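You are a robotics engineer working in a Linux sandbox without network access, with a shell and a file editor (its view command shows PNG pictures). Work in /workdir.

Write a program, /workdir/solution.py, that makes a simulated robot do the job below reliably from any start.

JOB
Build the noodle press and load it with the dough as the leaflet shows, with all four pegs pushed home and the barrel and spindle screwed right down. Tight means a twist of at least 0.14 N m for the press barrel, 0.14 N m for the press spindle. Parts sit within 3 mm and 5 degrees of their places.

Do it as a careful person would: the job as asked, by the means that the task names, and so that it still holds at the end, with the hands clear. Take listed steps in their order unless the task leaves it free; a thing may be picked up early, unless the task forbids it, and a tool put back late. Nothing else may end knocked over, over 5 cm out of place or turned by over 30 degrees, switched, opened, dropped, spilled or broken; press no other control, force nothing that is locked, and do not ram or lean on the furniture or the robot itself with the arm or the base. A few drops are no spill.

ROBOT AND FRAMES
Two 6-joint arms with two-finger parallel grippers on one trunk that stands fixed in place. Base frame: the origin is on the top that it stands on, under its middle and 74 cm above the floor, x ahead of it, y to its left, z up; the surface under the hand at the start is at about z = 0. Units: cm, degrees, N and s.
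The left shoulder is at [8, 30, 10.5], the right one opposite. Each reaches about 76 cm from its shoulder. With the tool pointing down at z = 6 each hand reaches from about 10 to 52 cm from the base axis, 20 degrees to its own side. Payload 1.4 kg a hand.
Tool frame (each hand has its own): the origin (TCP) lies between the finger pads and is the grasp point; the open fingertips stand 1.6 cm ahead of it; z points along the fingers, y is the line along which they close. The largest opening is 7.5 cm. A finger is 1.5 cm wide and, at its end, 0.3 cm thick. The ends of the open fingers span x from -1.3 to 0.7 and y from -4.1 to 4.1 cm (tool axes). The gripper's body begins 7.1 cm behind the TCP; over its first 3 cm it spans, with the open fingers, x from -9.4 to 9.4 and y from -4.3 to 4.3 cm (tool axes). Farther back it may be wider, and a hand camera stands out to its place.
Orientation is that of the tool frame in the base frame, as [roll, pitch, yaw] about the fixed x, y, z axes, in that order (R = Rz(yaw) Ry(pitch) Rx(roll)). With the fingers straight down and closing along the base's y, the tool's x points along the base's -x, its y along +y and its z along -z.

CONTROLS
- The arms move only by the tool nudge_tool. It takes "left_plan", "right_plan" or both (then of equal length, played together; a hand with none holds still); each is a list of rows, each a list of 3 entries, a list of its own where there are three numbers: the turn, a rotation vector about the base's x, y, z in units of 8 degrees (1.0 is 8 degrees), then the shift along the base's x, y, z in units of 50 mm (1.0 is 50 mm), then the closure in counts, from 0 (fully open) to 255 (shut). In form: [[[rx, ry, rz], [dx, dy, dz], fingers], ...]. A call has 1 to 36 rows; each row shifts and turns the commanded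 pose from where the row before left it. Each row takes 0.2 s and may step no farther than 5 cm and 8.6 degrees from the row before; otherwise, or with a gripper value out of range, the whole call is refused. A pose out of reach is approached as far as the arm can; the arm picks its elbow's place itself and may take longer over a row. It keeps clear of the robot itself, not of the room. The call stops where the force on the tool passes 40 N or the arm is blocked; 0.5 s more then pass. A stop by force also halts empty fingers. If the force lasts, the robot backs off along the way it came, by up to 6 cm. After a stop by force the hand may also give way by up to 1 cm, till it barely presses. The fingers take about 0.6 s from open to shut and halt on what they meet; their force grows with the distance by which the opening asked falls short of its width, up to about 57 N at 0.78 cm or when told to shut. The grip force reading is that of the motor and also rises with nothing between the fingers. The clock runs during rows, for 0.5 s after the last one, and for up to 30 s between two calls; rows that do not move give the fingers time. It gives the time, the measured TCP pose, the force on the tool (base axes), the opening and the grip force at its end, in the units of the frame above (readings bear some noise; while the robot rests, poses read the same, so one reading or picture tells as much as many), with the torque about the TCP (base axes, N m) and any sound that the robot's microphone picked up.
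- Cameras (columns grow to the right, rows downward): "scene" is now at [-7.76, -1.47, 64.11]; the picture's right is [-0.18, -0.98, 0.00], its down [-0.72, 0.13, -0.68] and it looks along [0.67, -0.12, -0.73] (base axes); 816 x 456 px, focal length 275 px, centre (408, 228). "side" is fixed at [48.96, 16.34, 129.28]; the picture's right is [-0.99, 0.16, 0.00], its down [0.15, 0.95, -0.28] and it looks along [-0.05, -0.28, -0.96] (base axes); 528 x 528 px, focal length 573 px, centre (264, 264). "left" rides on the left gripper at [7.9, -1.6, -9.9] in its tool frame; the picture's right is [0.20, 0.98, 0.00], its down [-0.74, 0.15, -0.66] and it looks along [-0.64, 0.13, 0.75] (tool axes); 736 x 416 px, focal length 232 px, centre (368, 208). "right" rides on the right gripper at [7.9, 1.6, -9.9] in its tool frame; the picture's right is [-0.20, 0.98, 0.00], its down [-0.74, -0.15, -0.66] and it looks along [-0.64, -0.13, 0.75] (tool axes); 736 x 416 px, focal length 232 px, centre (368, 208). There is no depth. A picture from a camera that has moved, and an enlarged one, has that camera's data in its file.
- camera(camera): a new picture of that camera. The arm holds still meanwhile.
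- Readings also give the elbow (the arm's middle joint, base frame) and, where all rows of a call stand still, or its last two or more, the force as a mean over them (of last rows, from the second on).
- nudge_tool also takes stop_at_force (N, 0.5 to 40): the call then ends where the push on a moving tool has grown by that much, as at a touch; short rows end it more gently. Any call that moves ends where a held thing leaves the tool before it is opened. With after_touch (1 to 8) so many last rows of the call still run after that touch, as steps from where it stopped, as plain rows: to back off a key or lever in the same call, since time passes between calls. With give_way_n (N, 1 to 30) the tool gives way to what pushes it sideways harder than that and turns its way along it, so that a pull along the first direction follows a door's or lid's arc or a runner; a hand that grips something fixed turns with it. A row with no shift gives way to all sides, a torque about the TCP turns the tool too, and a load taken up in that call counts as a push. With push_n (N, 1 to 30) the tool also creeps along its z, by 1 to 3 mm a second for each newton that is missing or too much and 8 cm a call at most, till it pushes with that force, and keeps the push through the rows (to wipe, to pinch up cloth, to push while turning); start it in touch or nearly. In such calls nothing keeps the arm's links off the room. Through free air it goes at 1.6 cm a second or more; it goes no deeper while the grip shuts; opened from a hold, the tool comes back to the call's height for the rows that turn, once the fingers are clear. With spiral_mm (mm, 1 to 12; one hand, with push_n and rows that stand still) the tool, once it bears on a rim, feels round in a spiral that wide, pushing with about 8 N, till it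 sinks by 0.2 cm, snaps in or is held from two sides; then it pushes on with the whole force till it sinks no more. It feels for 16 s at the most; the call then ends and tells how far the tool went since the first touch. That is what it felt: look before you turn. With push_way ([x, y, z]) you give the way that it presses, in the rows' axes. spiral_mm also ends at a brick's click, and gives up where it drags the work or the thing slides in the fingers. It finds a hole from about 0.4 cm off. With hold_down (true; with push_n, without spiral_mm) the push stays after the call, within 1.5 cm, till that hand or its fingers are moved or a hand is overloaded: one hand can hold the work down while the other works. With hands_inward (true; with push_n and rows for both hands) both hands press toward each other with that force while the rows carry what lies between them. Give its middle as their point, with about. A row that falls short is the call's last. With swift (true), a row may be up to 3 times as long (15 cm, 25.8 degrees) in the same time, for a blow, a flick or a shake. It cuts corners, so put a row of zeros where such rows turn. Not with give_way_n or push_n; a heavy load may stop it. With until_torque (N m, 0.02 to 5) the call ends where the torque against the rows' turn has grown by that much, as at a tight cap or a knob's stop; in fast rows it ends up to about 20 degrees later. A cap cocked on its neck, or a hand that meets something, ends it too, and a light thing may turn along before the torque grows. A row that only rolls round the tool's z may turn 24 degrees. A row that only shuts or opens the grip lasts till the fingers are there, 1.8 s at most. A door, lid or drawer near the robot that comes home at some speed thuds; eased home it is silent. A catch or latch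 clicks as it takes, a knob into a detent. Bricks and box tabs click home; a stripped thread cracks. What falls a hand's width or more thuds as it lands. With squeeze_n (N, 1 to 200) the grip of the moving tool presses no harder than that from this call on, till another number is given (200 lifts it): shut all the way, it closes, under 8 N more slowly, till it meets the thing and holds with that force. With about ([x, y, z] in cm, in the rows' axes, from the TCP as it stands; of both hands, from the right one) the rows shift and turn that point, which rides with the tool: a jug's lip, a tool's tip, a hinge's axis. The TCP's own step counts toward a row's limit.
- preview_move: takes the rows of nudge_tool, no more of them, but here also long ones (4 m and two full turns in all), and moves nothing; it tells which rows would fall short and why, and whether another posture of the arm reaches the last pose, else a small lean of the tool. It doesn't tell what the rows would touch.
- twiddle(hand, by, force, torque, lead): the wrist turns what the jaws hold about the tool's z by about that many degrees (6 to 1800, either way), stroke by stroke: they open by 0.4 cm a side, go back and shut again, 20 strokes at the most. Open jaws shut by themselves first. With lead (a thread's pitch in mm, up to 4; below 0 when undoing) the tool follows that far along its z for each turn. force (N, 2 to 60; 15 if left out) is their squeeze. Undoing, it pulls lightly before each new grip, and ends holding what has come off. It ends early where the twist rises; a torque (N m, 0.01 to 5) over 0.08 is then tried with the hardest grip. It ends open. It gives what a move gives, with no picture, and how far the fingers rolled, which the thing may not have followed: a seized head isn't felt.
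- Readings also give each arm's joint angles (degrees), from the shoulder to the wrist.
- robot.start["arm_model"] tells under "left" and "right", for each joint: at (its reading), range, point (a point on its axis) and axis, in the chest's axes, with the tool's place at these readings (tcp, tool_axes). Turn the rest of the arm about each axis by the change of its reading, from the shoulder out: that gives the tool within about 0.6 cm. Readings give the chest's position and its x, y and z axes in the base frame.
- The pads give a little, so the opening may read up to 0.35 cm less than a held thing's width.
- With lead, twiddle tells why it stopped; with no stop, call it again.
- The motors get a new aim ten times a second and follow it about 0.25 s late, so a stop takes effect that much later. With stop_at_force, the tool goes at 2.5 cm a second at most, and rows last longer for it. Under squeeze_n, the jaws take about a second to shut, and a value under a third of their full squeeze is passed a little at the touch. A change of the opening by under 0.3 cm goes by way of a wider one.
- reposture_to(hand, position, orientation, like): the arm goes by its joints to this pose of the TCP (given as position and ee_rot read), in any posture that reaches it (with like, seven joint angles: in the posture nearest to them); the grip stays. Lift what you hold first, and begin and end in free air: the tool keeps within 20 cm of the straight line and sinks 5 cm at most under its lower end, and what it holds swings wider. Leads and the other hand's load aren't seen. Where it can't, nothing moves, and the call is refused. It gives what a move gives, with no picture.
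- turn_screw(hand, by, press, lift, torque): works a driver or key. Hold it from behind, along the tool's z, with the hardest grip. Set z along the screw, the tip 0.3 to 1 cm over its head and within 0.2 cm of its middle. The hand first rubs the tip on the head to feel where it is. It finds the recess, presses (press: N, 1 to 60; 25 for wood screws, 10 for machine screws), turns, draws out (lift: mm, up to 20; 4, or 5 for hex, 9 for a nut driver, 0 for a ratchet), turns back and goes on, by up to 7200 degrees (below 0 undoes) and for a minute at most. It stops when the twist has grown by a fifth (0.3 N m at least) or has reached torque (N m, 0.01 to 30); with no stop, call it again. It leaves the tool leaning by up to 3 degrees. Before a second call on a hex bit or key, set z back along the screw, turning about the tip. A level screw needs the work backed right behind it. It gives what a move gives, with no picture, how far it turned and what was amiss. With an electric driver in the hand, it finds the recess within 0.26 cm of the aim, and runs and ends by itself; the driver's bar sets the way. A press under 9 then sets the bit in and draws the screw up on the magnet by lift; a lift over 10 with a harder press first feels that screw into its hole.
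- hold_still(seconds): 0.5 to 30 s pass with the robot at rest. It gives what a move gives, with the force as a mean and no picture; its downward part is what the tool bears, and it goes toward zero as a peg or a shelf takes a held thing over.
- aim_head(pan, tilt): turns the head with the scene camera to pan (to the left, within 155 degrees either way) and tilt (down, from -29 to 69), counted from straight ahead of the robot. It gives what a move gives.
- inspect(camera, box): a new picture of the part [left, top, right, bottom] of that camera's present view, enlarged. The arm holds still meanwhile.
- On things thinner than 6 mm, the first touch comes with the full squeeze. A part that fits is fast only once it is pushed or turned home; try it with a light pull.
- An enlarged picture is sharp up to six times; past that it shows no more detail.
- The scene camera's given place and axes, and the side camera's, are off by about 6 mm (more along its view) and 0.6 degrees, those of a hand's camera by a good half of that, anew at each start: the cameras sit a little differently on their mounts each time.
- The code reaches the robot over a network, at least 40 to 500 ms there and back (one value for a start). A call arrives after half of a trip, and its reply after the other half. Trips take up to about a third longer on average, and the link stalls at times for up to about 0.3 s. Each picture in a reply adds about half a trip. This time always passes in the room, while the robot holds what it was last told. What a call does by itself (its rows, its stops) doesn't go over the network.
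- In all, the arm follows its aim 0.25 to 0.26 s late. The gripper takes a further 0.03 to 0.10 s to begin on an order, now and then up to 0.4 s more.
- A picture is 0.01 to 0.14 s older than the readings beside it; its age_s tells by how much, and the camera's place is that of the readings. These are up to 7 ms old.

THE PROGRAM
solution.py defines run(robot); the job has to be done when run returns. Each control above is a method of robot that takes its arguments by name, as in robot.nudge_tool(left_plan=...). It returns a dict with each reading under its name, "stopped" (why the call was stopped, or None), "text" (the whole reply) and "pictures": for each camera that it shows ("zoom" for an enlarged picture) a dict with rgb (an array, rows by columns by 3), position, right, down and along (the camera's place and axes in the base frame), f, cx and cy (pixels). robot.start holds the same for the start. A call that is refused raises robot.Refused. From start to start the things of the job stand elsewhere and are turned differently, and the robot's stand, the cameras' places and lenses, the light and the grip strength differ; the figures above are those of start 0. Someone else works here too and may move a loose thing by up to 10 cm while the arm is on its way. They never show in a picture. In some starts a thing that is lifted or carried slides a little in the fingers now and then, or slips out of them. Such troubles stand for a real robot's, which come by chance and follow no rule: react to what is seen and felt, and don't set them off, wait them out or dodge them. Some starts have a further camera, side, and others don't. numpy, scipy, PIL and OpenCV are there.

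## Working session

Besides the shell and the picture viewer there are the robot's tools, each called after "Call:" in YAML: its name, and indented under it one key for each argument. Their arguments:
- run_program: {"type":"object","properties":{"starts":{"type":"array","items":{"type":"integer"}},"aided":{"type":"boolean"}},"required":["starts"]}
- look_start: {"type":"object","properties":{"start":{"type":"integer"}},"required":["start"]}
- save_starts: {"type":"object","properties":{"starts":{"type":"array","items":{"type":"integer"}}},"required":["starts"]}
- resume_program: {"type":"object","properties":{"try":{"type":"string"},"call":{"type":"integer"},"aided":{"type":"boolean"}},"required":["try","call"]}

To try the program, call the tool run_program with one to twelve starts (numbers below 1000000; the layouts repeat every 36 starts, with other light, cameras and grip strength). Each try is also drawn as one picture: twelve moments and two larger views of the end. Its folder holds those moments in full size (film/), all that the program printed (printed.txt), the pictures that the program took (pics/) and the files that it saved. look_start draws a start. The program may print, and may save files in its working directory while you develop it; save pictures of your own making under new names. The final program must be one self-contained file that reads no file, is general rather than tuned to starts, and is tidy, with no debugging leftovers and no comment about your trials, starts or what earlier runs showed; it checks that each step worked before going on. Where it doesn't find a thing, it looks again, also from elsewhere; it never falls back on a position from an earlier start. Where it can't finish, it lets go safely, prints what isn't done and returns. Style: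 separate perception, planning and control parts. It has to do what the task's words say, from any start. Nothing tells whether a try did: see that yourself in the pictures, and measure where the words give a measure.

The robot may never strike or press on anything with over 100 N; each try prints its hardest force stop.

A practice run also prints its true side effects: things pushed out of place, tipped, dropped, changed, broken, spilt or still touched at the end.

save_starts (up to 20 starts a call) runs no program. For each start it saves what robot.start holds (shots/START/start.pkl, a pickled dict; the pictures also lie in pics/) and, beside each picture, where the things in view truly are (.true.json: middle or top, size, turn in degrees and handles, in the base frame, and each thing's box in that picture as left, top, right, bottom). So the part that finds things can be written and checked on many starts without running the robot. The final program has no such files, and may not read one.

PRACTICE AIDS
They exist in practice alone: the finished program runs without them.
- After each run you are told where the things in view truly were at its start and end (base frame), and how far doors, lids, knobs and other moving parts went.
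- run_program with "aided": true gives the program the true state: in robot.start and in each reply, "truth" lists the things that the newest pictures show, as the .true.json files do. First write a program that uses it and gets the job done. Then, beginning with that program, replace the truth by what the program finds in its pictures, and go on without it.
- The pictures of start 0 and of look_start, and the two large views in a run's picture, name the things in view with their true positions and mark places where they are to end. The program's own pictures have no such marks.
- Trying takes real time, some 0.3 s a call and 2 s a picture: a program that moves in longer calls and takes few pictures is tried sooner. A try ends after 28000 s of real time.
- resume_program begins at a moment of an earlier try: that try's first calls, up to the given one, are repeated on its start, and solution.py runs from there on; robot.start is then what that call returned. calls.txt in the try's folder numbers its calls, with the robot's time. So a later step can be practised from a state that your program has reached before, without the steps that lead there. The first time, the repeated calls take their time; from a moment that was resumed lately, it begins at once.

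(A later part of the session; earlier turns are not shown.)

```bash
cd /workdir; cat src/54_planner.py; cat src/28_world.py
```

```text
# A move: an arm takes a part by a hold; put is where it sets it down for a new grip, if it has to.
Move = namedtuple('Move', 'cost arm part take put')
# A turning: each stroke begins with the grip at this heading on the press and turns clockwise by span.
Turning = namedtuple('Turning', 'cost arm grip heading span')


def total(hold):
    return hold.cost + hold.grip.cost


def gap_to_base(poses, points):
    """About the least level gap between points and a base, for many poses or many sets of points."""
    local = np.abs(apply(inverse(poses), points))
    return np.maximum(local[..., 0] - 11.5, local[..., 1] - 5.5).min(-1)


def feasible(holds, count):
    return sorted((hold for hold in holds if np.isfinite(hold.cost)), key=total)[:count]


def least_cost(holds_by_arm):
    return min((total(hold) for holds in holds_by_arm.values() for hold in holds), default=np.inf)


class Planner:
    """Chooses the press's site, and the arm and the grip for each part."""
    PARK = np.r_[-30, FOLDED]
    REGRIP = 3.5      # what it costs to put a part down and take it anew

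    def __init__(self, world, arms):
        self.world, self.arms = world, arms
        self.site = None
        self.reserved = None      # poses of the base that no part may be set down near
        self.shunned = []         # poses of a tool at which something has gone wrong in this step

    def bodies(self, arm, without=()):
        """What is in an arm's way while the other one is parked."""
        other, = (one for one in self.arms if one is not arm)
        return self.world.bodies(without) + [(arm_shape(other.model, self.PARK), ORIGIN)]

    def on_table(self, arm, part, T, grips, askew=False):
        floor = min(apply(T, part.kind.shape.vertices())[:, 2].min(), self.world.floor_at(T[:3, 3]) + 0.15)
        return holds_on_table(arm.model, self.bodies(arm, [part]), floor, part.kind, T, grips, self.shunned, askew)

    def all_takes(self, arm, part):
        """The holds on a part that is to be set down elsewhere, the handiest first."""
        kind = part.kind
        grips = kind.grips + kind.spare + ([] if part.upright() else kind.rescue_grips(part.T))
        return feasible(self.on_table(arm, part, part.T, grips, kind is PEG and part.upright()), 30)

    def takes(self, part):
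        """For each arm the handiest holds in which a part can be set down upright."""
        return {arm: [take for take in self.all_takes(arm, part) if spare_height(take.grip.pose, 0) > -0.1][:6]
                for arm in self.arms}

    def at_seat(self, arm, seat, grips, without=()):
        return holds_at_seat(arm.model, self.bodies(arm, without), self.world.one(BASE).T, seat, grips, self.shunned)

    def choose_site(self):
        """A place for the base between the trays, at which the arms can do every step."""
        base, trays = self.world.one(BASE), self.world.trays()
        sites = np.array([shift(x, y, 0) @ rot_z(90 + 0.7 * azimuth((x - 6, y)) + turn)
                          for x in np.arange(29, 42, 1.5) for y in np.arange(-16, 24, 1.0)
                          for turn in (-30, -20, -10, 0, 10, 20, 30)])
        skins = apply(sites, BASE.skin)
        x, y = sites[:, 0, 3], sites[:, 1, 3]
        turn = np.arctan2(sites[:, 1, 0], sites[:, 0, 0]) / RAD - 90 - 0.7 * np.arctan2(y, x - 6) / RAD
        gap = Obstacles([(tray.shape, tray.T) for tray in trays]).gap(skins)
        cost = ((x - 34) / 3.5) ** 2 + (y / 9) ** 2 + (turn / 12) ** 2 + 0.5 * (3 - gap) ** 2
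        cost[(gap < 0.8) | (self.world.floor_at(skins).max(1) > 0)] = np.inf
        for part in self.world.things:
            if part.kind in KIT and part is not base:
                cost += 1.5 * self.crowds_site(sites, part)
        best = np.inf, None
        for _ in range(14):
            k = cost.argmin()
            if np.isinf(cost[k]) or cost[k] > best[0] - 6:
                break
            work = self.work_at(sites[k])
            best = min(best, (0.5 * cost[k] + work, sites[k]), key=lambda pair: pair[0])
            cost[(np.hypot(x - x[k], y - y[k]) < 2.5) & (abs(turn - turn[k]) < 5)] = np.inf
        if best[1] is None:
            raise Stuck('there is no place on the table at which the arms can build the press')
        self.site = best[1]

    @staticmethod
    def crowds_site(sites, part):
        """Whether a part is in the way of a press at each of these sites."""
        return gap_to_base(sites, apply(part.T, part.kind.skin)) < (1.5 if part.kind is POST else 3.0)

    def in_the_way(self, way):
        """The parts that the base would come too near on a way, or at its end."""
        found = []
        for part in self.world.things:
            if part.kind in KIT and part.kind is not BASE:
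                gaps = gap_to_base(way, apply(part.T, part.kind.skin))
                if gaps.min() < min(1.5, gaps[0] - 0.2) or self.crowds_site(way[-1], part):
                    found.append(part)
        return found

    def way_for_base(self):
        """Level poses that lead the base to the site, past as few parts as may be."""
        base = self.world.one(BASE)
        start = shift(*base.T[:2, 3], 0) @ rot_z(yaw_of(base.T))
        fixed = Obstacles(self.world.bodies([thing for thing in self.world.things if thing.kind in KIT]))
        turn = wrap(yaw_of(self.site) - yaw_of(start), 180)
        middle = (start[:3, 3] + self.site[:3, 3]) / 2
        best = np.inf, None
        for turn, aside, share in itertools.product((turn, turn - np.copysign(180, turn)), grid((-8, -8), (8, 8), 4),
                                                    (0.5, 0, 1)):
            via = shift(middle + aside) @ rot_z(yaw_of(start) + share * turn)
            goal = shift(self.site[:3, 3]) @ rot_z(yaw_of(start) + turn)
            way = np.r_[start[None], straight(start, via, 2), straight(via, goal, 2)]
            cost = 0.1 * length(aside) + 0.02 * abs(turn) + 0.3 * abs(share - 0.5)
            if abs(turn) < 115 and cost < best[0]:
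                gaps = fixed.gap(apply(shift(HOVER * UP) @ way, BASE.skin))
                cost += 30 * (gaps.min() < min(0.7, gaps[0] - 0.2))
                cost += sum(30 if part.kind is POST else 2 for part in self.in_the_way(way))
                best = min(best, (cost, way), key=lambda pair: pair[0])
        self.reserved = best[1]
        return best[1]

    def move_along(self, way):
        """The move that brings the base farthest along a way; it is put down on the last of the poses given."""
        base = self.world.one(BASE)
        flat = self.world.floor_at(apply(way, BASE.skin)).max(1) == 0
        best = Move(np.inf, None, base, None, None)
        for arm in self.arms:
            room = Room(arm.model, self.bodies(arm, [base]))
            for take in feasible(self.on_table(arm, base, base.T, BASE.grips), 120):
                tools = way @ inverse(base.T) @ take.tool
                costs = np.maximum(room.reach_cost(tools)[1], room.reach_cost(shift(HOVER * UP) @ tools)[1])
                ends = np.flatnonzero(np.isfinite(np.cumsum(costs)) & flat)
                if len(ends) and ends[-1] > 0:
                    end = ends[-1] + 1
                    cost = total(take) + costs[:end].max() + (end < len(way)) * (4 + 6 * (1 - end / len(way)))
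                    if cost < best.cost:
                        cost += room.cost(shift(0.5 * HOVER * UP) @ tools[:end], OPEN).max()
                        best = min(best, Move(cost, arm, base, take, way[:end]), key=lambda move: move.cost)
        if np.isinf(best.cost):
            raise Stuck('no arm can bring the base between the arms')
        return best

    def work_at(self, site):
        """How awkward all steps together are with the base at a site, even if it turns a little there."""
        world = World()
        world.things = self.world.trays() + [Thing(BASE, site)]
        trial, work = Planner(world, self.arms), 0.0
        for seat in LEAFLET_ORDER:
            for turn in (-5, 2, 0) if seat.kind is BEAM else (0,):
                world.one(BASE).T = site @ rot_z(turn)
                work += min(total(hold) for arm in self.arms for hold in trial.at_seat(arm, seat, seat.kind.grips))
            world.set_seat(seat, seat.pose)
            try:
                work += total(trial.pinch_for(seat)[1]) if seat.kind is PEG else 0
                work += trial.turning_for(seat).cost - 2 if seat.kind in TURNING_GRIPS else 0
            except Stuck:
                return np.inf
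            if np.isinf(work):
                break
        return work

    def spots(self, part, rest, away_from_site=1.5):
        """Poses at which a part could rest so with room round it, and how tight it is there."""
        kind = part.kind
        yaws = np.arange(0, (kind.period or 1) if rest is ORIGIN else 360, 20)
        poses = (shift(grid((6, -56), (62, 56), 3.5))[:, None] @ rot_z(yaws) @ rest).reshape(-1, 4, 4)
        floors = self.world.floor_at(apply(poses, kind.skin))
        poses[:, 2, 3] += floors.max(1)
        skins = apply(poses, kind.skin)
        gap = Obstacles(self.world.bodies([part])).gap(skins)
        from_site = gap_to_base(self.site, skins)
        from_way = np.min([gap_to_base(T, skins) for T in self.reserved], 0)
        free = ((np.ptp(floors, axis=1) == 0) & self.world.over_table(skins, 5).all(1) & (gap > 1.0)
                & (from_site > away_from_site) & (from_way > 2.2))
        return poses[free], (0.4 * (3 - gap) + 2 * np.exp(-from_site / 6))[free]

    def reach_costs(self, arm, kind, poses, holds):
        """For each hold's grip and each pose, a first guess at the cost from the arm's reach alone."""
        turns = kind.turns[::2] if len(kind.turns) > 2 else kind.turns
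        room = Room(arm.model, [])
        return np.array([total(hold) + room.reach_cost(poses[:, None] @ turns @ hold.grip.pose)[1].min(1)
                         for hold in holds]).reshape(len(holds), len(poses))

    def regrip(self, part, takes, gives, away_from_site=1.5):
        """The best move that takes a part by one of takes, and sets it down for one of gives."""
        poses, cost = self.spots(part, ORIGIN, away_from_site)
        cost = cost + 0.01 * np.linalg.norm(poses[:, :3, 3] - part.T[:3, 3], axis=1)
        guess = cost.copy()
        for holds in (takes, gives):
            guess += np.concatenate([self.reach_costs(arm, part.kind, poses, holds[arm]) for arm in holds]
                                    + [np.full((1, len(poses)), np.inf)]).min(0)
        best = Move(np.inf, None, part, None, None)
        for tried in range(70):
            k = guess.argmin()
            if np.isinf(guess[k]) or (tried > 12 and guess[k] > best.cost - 1.0):
                break
            guess += 0.25 * (np.linalg.norm(poses[:, :3, 3] - poses[k, :3, 3], axis=1) < 6)
            guess[k] = np.inf
            put, again = (min(((total(a) + b.cost, arm, a, b) for arm in holds if holds[arm] for a, b in
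                               zip(holds[arm], self.on_table(arm, part, poses[k], [h.grip for h in holds[arm]]))),
                              key=lambda option: option[0]) for holds in (takes, gives))
            if put[0] + again[0] + cost[k] < best.cost:
                best = Move(put[0] + again[0] + cost[k], put[1], part, put[2], poses[k])
        return best

    def spot_near(self, point, arm, part, grip, rest, then=()):
        """A pose near a point at which an arm can set a part down so, and take it again by one of the grips of then."""
        poses, cost = self.spots(part, rest, -20 if part.kind is BASE else 1.5)
        cost = cost + 0.08 * np.linalg.norm(poses[:, :3, 3] - point, axis=1)
        near = np.argsort(cost)[:2000]
        poses, cost, needs = poses[near], cost[near], [grips for grips in ([grip], then) if grips]
        for grips in needs:
            cost += self.reach_costs(arm, part.kind, poses, [Hold(0, one, None, None, None) for one in grips]).min(0)
        return next((poses[k] for k in np.argsort(cost)[:40] if np.isfinite(cost[k])
                     and all(feasible(self.on_table(arm, part, poses[k], grips), 1) for grips in needs)), None)

    def spot_for(self, arm):
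        """A pose near by at which an arm can set down the part that it holds, upright if it can."""
        part = arm.held
        for _, rest in part.kind.hanging(arm.grip)[:8]:
            spot = self.spot_near(arm.tool[:3, 3], arm, part, arm.grip, rest)
            if spot is not None:
                return spot
        raise Stuck('there is no place to set the %s down' % part.kind.name)

    def rescue(self, part):
        """A move that brings a part before an arm, as nearly upright as may be; let go, it tips the rest of the way."""
        options = [Move(total(take) + cost, arm, part, take, rest) for arm in self.arms
                   for take in self.all_takes(arm, part) for cost, rest in part.kind.hanging(take.grip)[:4]]
        for move in sorted(options, key=lambda move: move.cost)[:24]:
            arm, lies = move.arm, part.kind.falls_to(move.put)[0] > max(tilt_of(part.T) - 30, 0)
            then = part.kind.righting_grips(move.put) if lies else []
            if then or not lies:
                spot = self.spot_near(arm.linkage.foot * [1, 0.9, 0] + 28 * X, arm, part, move.take.grip, move.put, then)
                if spot is not None:
                    return move._replace(put=spot)
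        return Move(np.inf, None, part, None, None)

    def next_move(self, parts, gives):
        """The first move toward having one of parts in a hand by one of the grips of gives."""
        best = min((Move(total(take) + give.cost, arm, part, take, None) for part in parts for arm in gives
                    for take, give in zip(self.on_table(arm, part, part.T, part.kind.grips), gives[arm])),
                   key=lambda move: move.cost)
        ends = {arm: feasible(gives[arm], 4) for arm in gives}
        if best.cost > least_cost(ends) + self.REGRIP:
            takes = {part: self.takes(part) for part in parts}
            for part in sorted(parts, key=lambda part: least_cost(takes[part]))[:2]:
                move = self.regrip(part, takes[part], ends)
                best = min(best, move._replace(cost=move.cost + self.REGRIP - 1.5), key=lambda move: move.cost)
        for part in parts:
            if np.isinf(best.cost) and any(ends.values()):
                best = self.rescue(part)
        return best

    def move_to_seat(self, seat):
        """The next move for a seat. A part on the press goes first, then a fallen post, and a doubtful part last."""
        parts = self.world.all(seat.kind)
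        if not parts:
            raise Stuck('the %s is not found' % seat.name)
        press = Obstacles([(self.world.press_shape(), self.world.one(BASE).T)])
        gives = {arm: self.at_seat(arm, seat, seat.kind.grips, parts) for arm in self.arms}

        def rank(part):
            on_press = part.bottom() > 1.5 and press.gap(apply(part.T, part.kind.skin)[None])[0] < 0.5
            return self.world.doubts_about(part), not on_press, part.upright() or part.kind is not POST

        for _, group in itertools.groupby(sorted(parts, key=rank), rank):
            move = self.next_move(list(group), gives)
            if np.isfinite(move.cost):
                return move
        raise Stuck('no arm can take the %s and bring it to its place' % seat.kind.name)

    def view_of(self, seat):
        """The arm and the hold from before which a hand's camera shows a seat."""
        options = [(arm, hold) for arm in self.arms
                   for hold in holds_at_seat(arm.model, self.bodies(arm, [seat]), self.world.one(BASE).T, seat,
                                             seat.kind.grips, self.shunned)]
        arm, hold = min(options, key=lambda option: total(option[1]))
        if np.isinf(hold.cost):
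            raise Stuck('no arm gets to the place of the %s' % seat.name)
        return arm, hold

    def pinch_for(self, seat):
        """The arm and the hold for pushing a peg home."""
        outward = max(seat.distance(self.world.seated[seat]) - 2.0, 0) * seat.entry
        T = self.world.one(BASE).T @ shift(outward) @ seat.pose
        options = [(arm, hold) for arm in self.arms
                   for hold in best_holds(Room(arm.model, self.bodies(arm)), PINCHES, T[None], [], self.shunned)]
        arm, hold = min(options, key=lambda option: total(option[1]))
        if np.isinf(hold.cost):
            raise Stuck('no arm can push the %s home' % seat.name)
        return arm, hold

    def turning_for(self, seat):
        """The best way to screw a part down, stroke by stroke."""
        kind, step = seat.kind, 5.0
        places = self.world.one(BASE).T @ shift(np.outer((0, seat.drop), UP)) @ seat.pose
        headings = np.arange(0, 360, step)
        options = []
        for arm in self.arms:
            room = Room(arm.model, self.bodies(arm, [seat]), [(kind.shape, places[1])])
            for grip in TURNING_GRIPS[kind]:
                tools = places[:, None] @ rot_z(headings) @ grip.pose
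                costs = room.cost(tools.reshape(-1, 4, 4), opening_for(grip.width, 0.6)).reshape(2, -1).max(0)
                for span in (105, 95, 90) if kind is SPINDLE else (70, 60, 45):
                    worst = np.max([np.roll(costs, k) for k in range(int(span / step) + 1)], 0)
                    k = worst.argmin()
                    options.append(Turning(worst[k] + grip.cost + 120 / span, arm, grip, headings[k], span))
        best = min(options, key=lambda option: option.cost)
        if np.isinf(best.cost):
            raise Stuck('no arm can screw the %s down' % seat.name)
        return best

    def move_off_site(self, part):
        """A move that sets a part down away from the site, handy for its own step."""
        seat = next(seat for seat in LEAFLET_ORDER if seat.kind is part.kind)
        gives = {arm: feasible(holds_at_seat(arm.model, [], self.site, seat, part.kind.grips), 6) for arm in self.arms}
        move = self.regrip(part, self.takes(part), gives, 4.5)
        if np.isinf(move.cost):
            move = self.rescue(part)
        if np.isinf(move.cost):
            raise Stuck('the %s cannot be moved out of the way' % part.kind.name)
        return move

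    def lookouts(self, arm):
        """Postures all round the arm's foot, high over the table, from which to search it."""
        places = [(arm.linkage.foot * [1, 1, 0] + radius * rot_z(bearing)[:3, 0] + 16 * UP, bearing)
                  for radius in (21, 30, 40) for bearing in np.arange(-100, 101, 20)]
        tools = [hand_at(place, bearing + turn, 10) for place, bearing in places for turn in (0, -70, 70)]
        return self.roomy(arm, np.array(tools))

    def roomy(self, arm, tools):
        """The postures for those poses of the tool that are far from all things, the easiest first."""
        room = Room(arm.model, self.bodies(arm))
        q, cost = room.reach_cost(tools)
        q, cost = q[np.isfinite(cost)], (cost + 0.03 * np.arange(len(cost)))[np.isfinite(cost)]
        if not len(q):
            return q
        roomy = np.all(room.leeway(q, OPEN, None) > [2.9, 8], 1)
        return q[roomy][np.argsort(cost[roomy])]

    def viewpoints(self, arm, target, variant):
        """Postures high over the table from which the hand camera sees a point, the roomiest first."""
        foot = arm.linkage.foot
        tilt, swing, roll, aside = ((8, 0, 0, 0), (22, 14, 30, 25), (15, -14, -30, -25), (30, 0, 0, 40))[variant]
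        tools = []
        for radius, extra in itertools.product((22, 27, 33), (0, -12, 12, -30, 30)):
            place = foot + radius * rot_z(azimuth(target - foot) + aside + extra)[:3, 0]
            place[2] = 14 + tilt / 5
            tools.append(hand_at(place, azimuth(target - place), tilt) @ rot_x(swing) @ rot_z(roll))
        return self.roomy(arm, np.array(tools))


class Estimate:
    """A pose with the covariance of its error; without one it counts as known."""

    def __init__(self, T, cov=None):
        self.T = T.copy()
        self.cov = cov


class Thing(Estimate):
    """A thing on the table. The base's shape grows as parts are added to it."""

    def __init__(self, kind, T):
        super().__init__(T)
        self.kind, self.shape = kind, kind.shape

    @property
    def centre(self):
        return apply(self.T, self.kind.shape.middle())

    def bottom(self):
        return apply(self.T, self.shape.vertices())[:, 2].min()

    def upright(self):
        return tilt_of(self.T) < 20


def make_feet():
    shape = Shape()
    for y in (-30, 30):
        shape.block((2.3, y - 10.1, 0), (9.7, y + 10.1, 0.3))
        shape.lathe([(3.9, 0, 0), (3.9, 5, 0), (5.2, 7, 0), (5.2, 14, 0)], shift(6, y, 0))
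    return shape


ARM_FEET = make_feet()
WALL = Shape().block((70, -150, -5), (90, 150, 100))
CAMERA_POLE = Shape().lathe([(6.2, 0, 0), (6.2, 10, 0), (4.0, 14, 0)])
CAMERA_POLE.lathe([(3.3, 0, 0), (3.3, 65, 0)], shift(0.5, 0, 10) @ rot_y(-11))
FIXTURES = ARM_FEET.joined(WALL, ORIGIN).joined(CAMERA_POLE, ORIGIN)
# The table's corners, and the room that the leaning leaflet takes, in the frame of the fittings tray.
TABLE_TOP = np.array([(-92.5, -42), (27.5, 36)])
LEAFLET = Shape().solid([(x, y, z) for x in (-24, 24) for y, z in ((18.3, 0), (31, 30), (45, 0), (45, 30))])


def racked(post, tray):
    """A post's pose, set right into the tray's block if it stands there."""
    for place in (tray @ RACK[:, None] @ POST.turns).reshape(-1, 4, 4):
        if np.all(np.less(distance_between(post, place), (2, 20))):
            return place
    return post


class World:
    """What is known to be on the table; a part in a hand isn't among it."""

    def __init__(self):
        self.things = []
        self.seated = {}      # for each seat that is taken, its part's pose in the base's frame
        self.doubts = []      # small things that weren't there when a hand came for them

    def all(self, *kinds):
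        return [thing for thing in self.things if thing.kind in kinds]

    def one(self, kind):
        return next(iter(self.all(kind)), None)

    def is_press(self, thing):
        return thing.kind is BASE and bool(self.seated)

    def set_seat(self, seat, T):
        """Makes a part one with the base, at this pose in its frame; None takes it off again."""
        self.seated[seat] = T
        self.seated = {seat: T for seat, T in self.seated.items() if T is not None}
        self.one(BASE).shape = self.press_shape()

    def press_shape(self, without=()):
        shape = BASE.shape
        for seat, T in self.seated.items():
            if seat not in without:
                shape = shape.joined(seat.kind.shape, T)
        return shape

    def new_thing(self, kind, T):
        thing = Thing(kind, T)
        if kind is BASE:
            thing.shape = self.press_shape()
        return thing

    def distrust(self, thing):
        self.things.remove(thing)
        if thing.kind.bulk < 12:
            self.doubts.append(thing)

    def doubts_about(self, thing):
        """How often a hand has come in vain for such a thing at this place."""
        return sum(other.kind is thing.kind and length(other.centre - thing.centre) < 1.5 for other in self.doubts)

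    def missing(self):
        """How many parts of each kind are neither surely on the table nor in the press."""
        known = [thing.kind for thing in self.things if not self.doubts_about(thing)] + [seat.kind for seat in self.seated]
        return {kind: count - known.count(kind) for kind, count in KIT.items() if count > known.count(kind)}

    def trays(self):
        return self.all(FRAME_TRAY, FITTINGS_TRAY)

    def rack_posts(self):
        for tray, post in itertools.product(self.all(FRAME_TRAY), self.all(POST)):
            post.T = racked(post.T, tray.T)

    def ledges(self):
        """The boards of the press that a part may fall on: the pose of each top face, and half its width."""
        boards = [(BASE_TOP, 5.5)] + [{BED: (BED_TOP, 2.8), BEAM: (BEAM_TOP, 2.1)}[seat.kind]
                                      for seat in self.seated if seat.kind in (BED, BEAM)]
        return [(base.T @ shift(0, 0, z), half) for base in filter(self.is_press, self.things) for z, half in boards]

    def over_table(self, points, margin):
        """Which points lie over the table top, at least so far from its edges."""
        over = np.ones(np.shape(points)[:-1], bool)
        for tray in self.all(FITTINGS_TRAY):
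            local = apply(inverse(tray.T), points)[..., :2]
            over &= np.all((local > TABLE_TOP[0] + margin) & (local < TABLE_TOP[1] - margin), -1)
        return over

    def floor_at(self, points, inset=0.0):
        """The height of the surface under points; the trays count as smaller by inset."""
        floor = np.zeros(np.shape(points)[:-1])
        for tray in self.trays():
            local = np.abs(apply(inverse(tray.T), points)) + inset
            floor = np.where((local[..., 0] < 12.8) & (local[..., 1] < 16.8), TRAY_FLOOR, floor)
        return floor

    def height_of(self, thing):
        corners = apply(thing.T, thing.shape.vertices())
        return np.min(corners[:, 2] - self.floor_at(corners, 0.8))

    def set_on_floor(self, thing, way):
        """Slides a part along a way till it just touches the floor, if it has toppled there or seems sunk in it."""
        height = self.height_of(thing)
        if thing.kind in KIT and height < (-0.3 if thing.upright() else 1.5):
            thing.T = shift(-height * way / way[2]) @ thing.T

    def bodies(self, without=()):
        """Shape and pose of all that stands in an arm's way, without some things or the parts in some seats."""
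        bodies = [(self.press_shape(without) if thing.kind is BASE else thing.shape, thing.T)
                  for thing in self.things if thing not in without]
        return bodies + [(LEAFLET, tray.T) for tray in self.all(FITTINGS_TRAY)] + [(FIXTURES, ORIGIN)]
```

```bash
cd /workdir; grep -h "CHECK.*peg" runs/04[37]_start*/log.txt runs/053_start*/log.txt | sed 's/.*CHECK//' | cut -c1-170 | awk '{print}' | head -120
```

```text
 k0211 first lower peg q mera=0.79 sure=0.72 sure=0.85 [-0.20 -0.05 0.07 | -0.7 0.7 -0.3] (-9.98 -0.05 10.57 y-0.3 t1.0) True
 k0265 second lower peg q mera=0.79 sure=0.62 sure=0.75 [-0.08 -0.19 -0.48 | 0.7 -9.4 0.4] (9.63 -0.19 10.02 y-179.6 t9.4) True
 k0506 first upper peg q mera=0.81 sure=0.85 sure=0.86 [-0.03 0.03 -0.01 | 1.2 0.6 -1.3] (-9.73 0.03 23.39 y-1.3 t1.3) True
 k0560 second upper peg q mera=0.76 sure=0.83 sure=0.84 [0.02 0.10 0.01 | 1.5 -0.9 -0.4] (9.71 0.10 23.41 y179.5 t1.8) True
 k0175 first lower peg q mera=0.69 sure=0.49 sure=0.80 [0.05 -0.15 0.06 | -0.9 1.1 -1.1] (-9.72 -0.15 10.56 y-1.1 t1.4) True
 k0208 second lower peg q mera=0.70 sure=0.58 sure=0.81 [0.27 -0.06 0.08 | -0.7 0.6 2.5] (10.04 -0.06 10.58 y-177.5 t1.0) True
 k0471 first upper peg q mera=0.69 sure=0.68 sure=0.87 [-0.16 -0.04 -0.04 | 0.6 0.3 0.1] (-9.74 -0.04 23.36 y0.1 t0.7) True
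 k0521 second upper peg q mera=0.76 sure=0.78 sure=0.83 [0.09 0.04 -0.01 | 1.1 -0.3 0.2] (9.79 0.04 23.39 y-179.8 t1.1) True
 k0203 first lower peg q mera=0.79 sure=0.73 sure=0.85 [-0.06 -0.04 0.08 | -0.5 0.9 -0.1] (-9.79 -0.04 10.58 y-0.1 t1.0) True
 k0237 second lower peg q mera=0.80 sure=0.73 sure=0.84 [0.27 -0.05 0.05 | -0.9 -0.3 0.6] (10.13 -0.05 10.55 y-179.4 t1.0) True
 k0482 first upper peg q mera=0.78 sure=0.84 sure=0.87 [-0.03 -0.02 -0.01 | 1.2 0.7 0.3] (-9.73 -0.02 23.39 y0.3 t1.4) True
 k0528 second upper peg q mera=0.80 sure=0.89 sure=0.89 [-0.01 0.34 0.02 | 1.0 -0.3 0.5] (9.52 0.34 23.42 y-179.5 t1.0) True
 k0161 first lower peg q mera=0.71 sure=0.63 sure=0.80 [-0.13 0.01 0.07 | -1.1 0.4 -0.3] (-10.02 0.01 10.57 y-0.3 t1.1) True
 k0224 second lower peg q mera=0.79 sure=0.64 sure=0.75 [-0.06 -0.03 -0.42 | 0.7 -8.7 0.4] (9.83 -0.03 10.08 y-179.6 t8.7) True
 k0496 first upper peg q mera=0.76 sure=0.84 sure=0.85 [0.01 0.05 0.00 | 1.0 -0.0 -1.3] (-9.68 0.05 23.40 y-1.3 t1.0) True
 k0552 second upper peg q mera=0.77 sure=0.76 sure=0.82 [0.07 -0.01 -0.01 | 1.5 -0.7 0.1] (9.71 -0.01 23.39 y-180.0 t1.7) True
 k0196 first lower peg q mera=0.74 sure=0.70 sure=0.81 [-0.05 -0.01 0.06 | -1.1 0.8 -0.5] (-9.89 -0.01 10.56 y-0.6 t1.3) True
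 k0252 second lower peg q mera=0.78 sure=0.68 sure=0.73 [0.07 -0.24 0.01 | -0.7 -0.2 2.1] (9.85 -0.24 10.51 y-177.9 t0.7) True
 k0568 first upper peg q mera=0.76 sure=0.83 sure=0.86 [-0.02 0.01 -0.01 | 1.5 0.5 1.6] (-9.54 0.01 23.39 y1.6 t1.6) True
 k0621 second upper peg q mera=0.77 sure=0.79 sure=0.80 [-0.05 0.19 0.05 | 1.2 -0.9 1.1] (9.66 0.19 23.45 y-178.9 t1.5) True
 k0187 first lower peg q mera=0.75 sure=0.75 sure=0.78 [-0.00 0.01 0.04 | -0.4 -0.4 0.5] (-9.84 0.01 10.54 y0.5 t0.5) True
 k0252 second lower peg q mera=0.80 sure=0.67 sure=0.78 [0.23 -0.13 0.05 | -0.9 -0.4 -0.7] (9.82 -0.13 10.55 y179.3 t1.0) True
 k0506 first upper peg q mera=0.78 sure=0.81 sure=0.85 [0.02 -0.03 -0.01 | 0.4 0.7 1.0] (-9.60 -0.03 23.39 y1.0 t0.8) True
 k0179 first lower peg q mera=0.74 sure=0.62 sure=0.84 [-0.08 -0.09 0.07 | -0.7 1.0 -1.2] (-9.88 -0.09 10.57 y-1.2 t1.3) True
 k0232 second lower peg q mera=0.80 sure=0.73 sure=0.82 [0.14 -0.14 0.03 | -1.2 -0.1 1.0] (9.72 -0.14 10.53 y-179.0 t1.2) True
 k0520 first upper peg q mera=0.77 sure=0.84 sure=0.84 [-0.01 -0.01 -0.01 | 0.7 0.6 -0.5] (-9.63 -0.01 23.39 y-0.5 t0.9) True
 k0570 second upper peg q mera=0.75 sure=0.67 sure=0.87 [0.07 -0.09 0.01 | -0.1 -0.2 0.5] (9.71 -0.09 23.41 y-179.5 t0.3) True
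 k0227 first lower peg q mera=0.74 sure=0.62 sure=0.83 [-0.07 0.01 0.05 | -0.9 1.0 -0.7] (-9.84 0.01 10.55 y-0.7 t1.4) True
 k0275 second lower peg q mera=0.75 sure=0.65 sure=0.73 [0.04 -0.36 0.03 | -1.1 0.6 2.9] (9.54 -0.36 10.53 y-177.1 t1.2) True
 k0558 first upper peg q mera=0.75 sure=0.84 sure=0.84 [-0.02 0.10 0.01 | 0.8 0.9 -0.4] (-9.60 0.10 23.41 y-0.4 t1.2) True
 k0637 second upper peg q mera=0.76 sure=0.80 sure=0.84 [0.06 -0.01 -0.02 | 0.9 -0.8 -0.2] (9.58 -0.01 23.38 y179.8 t1.2) True
 k0182 first lower peg q mera=0.76 sure=0.69 sure=0.78 [-0.14 -0.01 0.04 | -0.8 0.4 0.1] (-9.92 -0.01 10.54 y0.1 t0.9) True
 k0246 second lower peg q mera=0.78 sure=0.72 sure=0.81 [0.12 -0.00 0.04 | -0.8 -1.1 0.0] (9.90 -0.00 10.54 y-180.0 t1.4) True
 k0517 first upper peg q mera=0.74 sure=0.78 sure=0.85 [-0.05 0.04 0.00 | 1.8 0.6 0.5] (-9.65 0.04 23.40 y0.5 t1.9) True
 k0556 second upper peg q mera=0.79 sure=0.75 sure=0.85 [0.09 -0.12 -0.03 | 1.4 -0.6 -2.3] (9.65 -0.12 23.37 y177.7 t1.5) True
 k0198 first lower peg q mera=0.71 sure=0.65 sure=0.75 [-0.03 -0.05 0.07 | -0.7 0.3 0.9] (-9.86 -0.05 10.57 y0.9 t0.7) True
 k0232 second lower peg q mera=0.75 sure=0.68 sure=0.79 [0.28 -0.08 0.04 | -1.0 -0.1 1.5] (10.03 -0.08 10.54 y-178.5 t1.0) True
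 k0516 first upper peg q mera=0.72 sure=0.84 sure=0.86 [-0.01 0.06 -0.02 | 0.7 1.0 -0.0] (-9.73 0.06 23.38 y-0.0 t1.2) True
 k0564 second upper peg q mera=0.77 sure=0.84 sure=0.85 [0.04 -0.03 -0.03 | 0.7 -0.6 -0.8] (9.63 -0.03 23.37 y179.2 t1.0) True
 k0173 first lower peg q mera=0.72 sure=0.69 sure=0.78 [-0.08 0.01 0.06 | -1.2 0.5 -0.6] (-9.97 0.01 10.56 y-0.6 t1.3) True
 k0225 second lower peg q mera=0.79 sure=0.68 sure=0.74 [-0.10 -0.17 -0.37 | 0.5 -8.1 1.4] (9.66 -0.17 10.13 y-178.6 t8.1) True
 k0495 first upper peg q mera=0.75 sure=0.84 sure=0.85 [-0.01 0.00 -0.02 | 1.0 0.7 -0.4] (-9.53 0.00 23.38 y-0.4 t1.3) True
 k0549 second upper peg q mera=0.74 sure=0.69 sure=0.83 [0.16 0.02 -0.00 | 1.3 -0.4 0.1] (9.82 0.02 23.40 y-179.9 t1.4) True
 k0189 first lower peg q mera=0.73 sure=0.67 sure=0.78 [-0.09 -0.00 0.05 | -0.6 -0.1 0.3] (-9.97 -0.00 10.55 y0.3 t0.6) True
 k0246 second lower peg q mera=0.81 sure=0.65 sure=0.83 [0.06 0.11 -0.42 | -0.0 -10.2 0.4] (9.87 0.11 10.08 y-179.6 t10.2) True
 k0524 first upper peg q mera=0.78 sure=0.81 sure=0.86 [-0.01 0.08 0.03 | 2.4 -0.1 0.3] (-9.52 0.08 23.43 y0.3 t2.4) True
 k0586 second upper peg q mera=0.80 sure=0.84 sure=0.86 [-0.02 0.33 0.08 | 1.7 -0.4 0.7] (9.51 0.33 23.48 y-179.3 t1.8) True
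 k0183 first lower peg q mera=0.79 sure=0.76 sure=0.77 [0.00 -0.11 0.05 | -0.9 0.4 -2.3] (-9.65 -0.11 10.55 y-2.3 t1.0) True
 k0221 second lower peg q mera=0.80 sure=0.74 sure=0.86 [0.34 0.08 0.05 | -0.7 -0.4 0.3] (10.11 0.08 10.55 y-179.7 t0.8) True
 k0535 first upper peg q mera=0.73 sure=0.78 sure=0.87 [-0.12 0.05 0.00 | 1.2 0.2 0.9] (-9.49 0.05 23.40 y0.9 t1.2) True
 k0583 second upper peg q mera=0.78 sure=0.85 sure=0.87 [0.03 -0.09 -0.05 | 0.8 -0.6 -2.3] (9.61 -0.09 23.35 y177.7 t1.0) True
 k0163 first lower peg q sure=0.62 sure=0.84 col=1.00 [-0.54 -0.11 0.05 | -0.6 -2.9 -1.4] (-10.69 -0.11 10.55 y-1.4 t2.9) False
 k0178 first lower peg q mera=0.77 sure=0.68 sure=0.80 [-0.07 -0.05 0.03 | -0.8 0.8 -0.2] (-9.91 -0.05 10.53 y-0.2 t1.1) True
 k0225 second lower peg q mera=0.79 sure=0.65 sure=0.82 [0.16 0.04 0.05 | -0.9 -1.0 0.7] (9.95 0.04 10.55 y-179.3 t1.4) True
 k0487 first upper peg q mera=0.72 sure=0.71 sure=0.87 [-0.16 0.02 0.00 | 0.8 0.1 -0.2] (-9.78 0.02 23.40 y-0.2 t0.8) True
 k0526 second upper peg q mera=0.79 sure=0.81 sure=0.87 [0.06 -0.09 -0.03 | 1.0 -0.6 -0.6] (9.66 -0.09 23.37 y179.4 t1.2) True
 k0212 first lower peg q mera=0.77 sure=0.65 sure=0.81 [0.02 -0.01 0.07 | -1.1 1.2 -1.1] (-9.70 -0.01 10.57 y-1.1 t1.6) True
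 k0249 second lower peg q mera=0.80 sure=0.71 sure=0.80 [0.05 -0.10 0.01 | -1.0 -0.7 1.3] (9.86 -0.10 10.51 y-178.7 t1.3) True
 k0492 first upper peg q mera=0.78 sure=0.79 sure=0.88 [-0.07 -0.01 -0.02 | 1.5 0.8 -0.2] (-9.73 -0.01 23.38 y-0.2 t1.7) True
 k0541 second upper peg q mera=0.81 sure=0.85 sure=0.85 [0.00 0.03 -0.02 | 0.4 -0.5 -1.0] (9.63 0.03 23.38 y179.0 t0.7) True
 k0197 first lower peg q mera=0.76 sure=0.61 sure=0.78 [0.02 -0.11 0.05 | -0.6 0.8 1.1] (-9.68 -0.11 10.55 y1.1 t1.0) True
 k0232 second lower peg q mera=0.80 sure=0.69 sure=0.85 [0.24 -0.03 0.06 | -0.8 -0.5 0.7] (10.00 -0.03 10.56 y-179.3 t1.0) True
 k0559 first upper peg q mera=0.78 sure=0.79 sure=0.88 [-0.05 -0.07 -0.03 | 1.1 0.5 2.7] (-9.74 -0.07 23.37 y2.7 t1.2) True
 k0609 second upper peg q mera=0.80 sure=0.85 sure=0.85 [0.02 0.20 0.03 | 1.3 -0.5 0.8] (9.61 0.20 23.43 y-179.2 t1.4) True
 k0209 first lower peg q mera=0.78 sure=0.70 sure=0.84 [-0.11 -0.07 0.05 | -0.5 0.6 -1.7] (-9.91 -0.07 10.55 y-1.7 t0.8) True
 k0261 second lower peg q mera=0.80 sure=0.71 sure=0.77 [0.25 -0.08 0.03 | -0.7 0.2 2.7] (10.11 -0.08 10.53 y-177.3 t0.7) True
 k0511 first upper peg q mera=0.77 sure=0.66 sure=0.86 [-0.15 0.04 0.01 | 0.7 0.3 1.2] (-9.84 0.04 23.41 y1.2 t0.8) True
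 k0565 second upper peg q mera=0.69 sure=0.65 sure=0.86 [0.29 -0.08 -0.03 | 1.3 -0.5 -0.9] (9.95 -0.08 23.37 y179.1 t1.4) True
 k0210 first lower peg q mera=0.76 sure=0.74 sure=0.85 [-0.03 -0.06 0.07 | -0.6 0.9 -0.6] (-9.75 -0.06 10.57 y-0.6 t1.1) True
 k0262 second lower peg q mera=0.74 sure=0.66 sure=0.82 [0.07 -0.19 0.04 | -0.9 -0.6 2.9] (9.79 -0.19 10.54 y-177.1 t1.1) True
 k0570 first upper peg q mera=0.78 sure=0.83 sure=0.88 [0.10 0.45 0.02 | 0.3 0.1 -0.0] (-9.54 0.45 23.42 y-0.0 t0.3) True
 k0624 second upper peg q mera=0.78 sure=0.86 sure=0.84 [0.01 0.09 0.01 | 1.2 -0.7 0.2] (9.66 0.09 23.41 y-179.8 t1.4) True
 k0289 first lower peg q mera=0.79 sure=0.68 sure=0.74 [-0.01 0.36 0.03 | 1.0 -0.0 1.3] (-9.77 0.36 10.53 y1.3 t1.0) True
 k0336 second lower peg q mera=0.74 sure=0.66 sure=0.80 [0.11 0.12 0.02 | 0.7 -0.3 4.7] (9.80 0.12 10.52 y-175.3 t0.8) True
 k0727 first upper peg q mera=0.79 sure=0.81 sure=0.84 [-0.05 0.00 0.00 | -1.4 0.5 0.3] (-9.65 0.00 23.40 y0.3 t1.5) True
 k0763 second upper peg q mera=0.70 sure=0.67 sure=0.87 [0.18 0.14 -0.05 | -1.6 -0.5 -0.0] (9.89 0.14 23.35 y180.0 t1.7) True
 k0165 first lower peg q mera=0.78 sure=0.68 sure=0.82 [-0.00 -0.05 0.06 | -0.1 0.1 0.3] (-9.77 -0.05 10.56 y0.3 t0.2) True
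 k0218 second lower peg q mera=0.82 sure=0.73 sure=0.74 [0.19 -0.17 0.02 | -0.7 0.1 1.9] (9.99 -0.17 10.52 y-178.1 t0.7) True
 k0486 first upper peg q mera=0.79 sure=0.88 sure=0.89 [0.01 0.20 0.00 | 1.0 0.5 -0.9] (-9.71 0.20 23.40 y-0.9 t1.1) True
 k0522 second upper peg q sure=0.58 sure=0.58 col=0.45 NONE
 k0566 second upper peg q sure=0.58 sure=0.61 col=0.47 NONE
 k0611 second upper peg q sure=0.58 sure=0.54 col=0.43 NONE
 k0656 second upper peg q sure=0.58 sure=0.63 col=0.44 NONE
 k0729 second upper peg q mera=0.78 sure=0.70 sure=0.85 [0.10 -0.12 -0.05 | 1.3 -0.4 -0.6] (9.76 -0.12 23.35 y179.4 t1.3) True
 k0189 first lower peg q mera=0.75 sure=0.59 sure=0.77 [-0.31 0.07 0.02 | 0.2 -0.2 0.5] (-10.09 0.07 10.52 y0.5 t0.3) True
 k0217 second lower peg q sure=0.62 sure=0.62 col=0.17 NONE
 k0268 second lower peg q mera=0.77 sure=0.73 sure=0.81 [0.24 0.05 0.05 | 1.0 -0.4 -0.4] (9.73 0.05 10.55 y179.6 t1.1) True
 k0561 first upper peg q mera=0.76 sure=0.82 sure=0.84 [0.00 -0.13 0.01 | -1.1 0.5 1.0] (-9.69 -0.13 23.41 y1.0 t1.2) True
 k0609 second upper peg q mera=0.76 sure=0.81 sure=0.88 [0.08 -0.14 0.01 | -1.3 -0.6 -1.1] (9.64 -0.14 23.41 y178.9 t1.4) True
 k0224 first lower peg q sure=0.61 sure=0.77 col=0.92 [-0.22 0.16 -0.60 | -0.8 15.7 3.3] (-9.95 0.16 9.90 y3.2 t15.8) False
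 k0205 first lower peg q mera=0.77 sure=0.66 sure=0.76 [-0.18 0.16 0.04 | 1.3 0.5 0.6] (-9.96 0.16 10.54 y0.6 t1.3) True
 k0238 second lower peg q mera=0.73 sure=0.66 sure=0.83 [0.04 0.11 0.03 | 0.8 -0.6 -0.6] (9.91 0.11 10.53 y179.4 t1.0) True
 k0500 first upper peg q mera=0.77 sure=0.83 sure=0.83 [-0.03 -0.07 0.00 | -1.7 0.7 0.6] (-9.58 -0.07 23.40 y0.5 t1.9) True
 k0550 second upper peg q mera=0.79 sure=0.82 sure=0.88 [0.04 0.12 -0.07 | -0.8 -0.6 0.2] (9.58 0.12 23.33 y-179.8 t1.0) True
 k0303 first lower peg q mera=0.79 sure=0.70 sure=0.82 [-0.06 0.01 0.05 | -0.7 1.0 -0.9] (-9.90 0.01 10.55 y-0.9 t1.2) True
 k0356 second lower peg q mera=0.76 sure=0.61 sure=0.80 [0.15 -0.10 0.07 | -1.1 -0.5 0.5] (9.91 -0.10 10.57 y-179.5 t1.2) True
 k0705 first upper peg q mera=0.76 sure=0.79 sure=0.85 [0.03 0.00 -0.01 | 0.9 0.5 0.1] (-9.60 0.00 23.39 y0.1 t1.0) True
 k0755 second upper peg q mera=0.73 sure=0.61 sure=0.86 [0.06 -0.13 0.01 | 0.3 -0.2 1.7] (9.64 -0.13 23.41 y-178.3 t0.4) True
```

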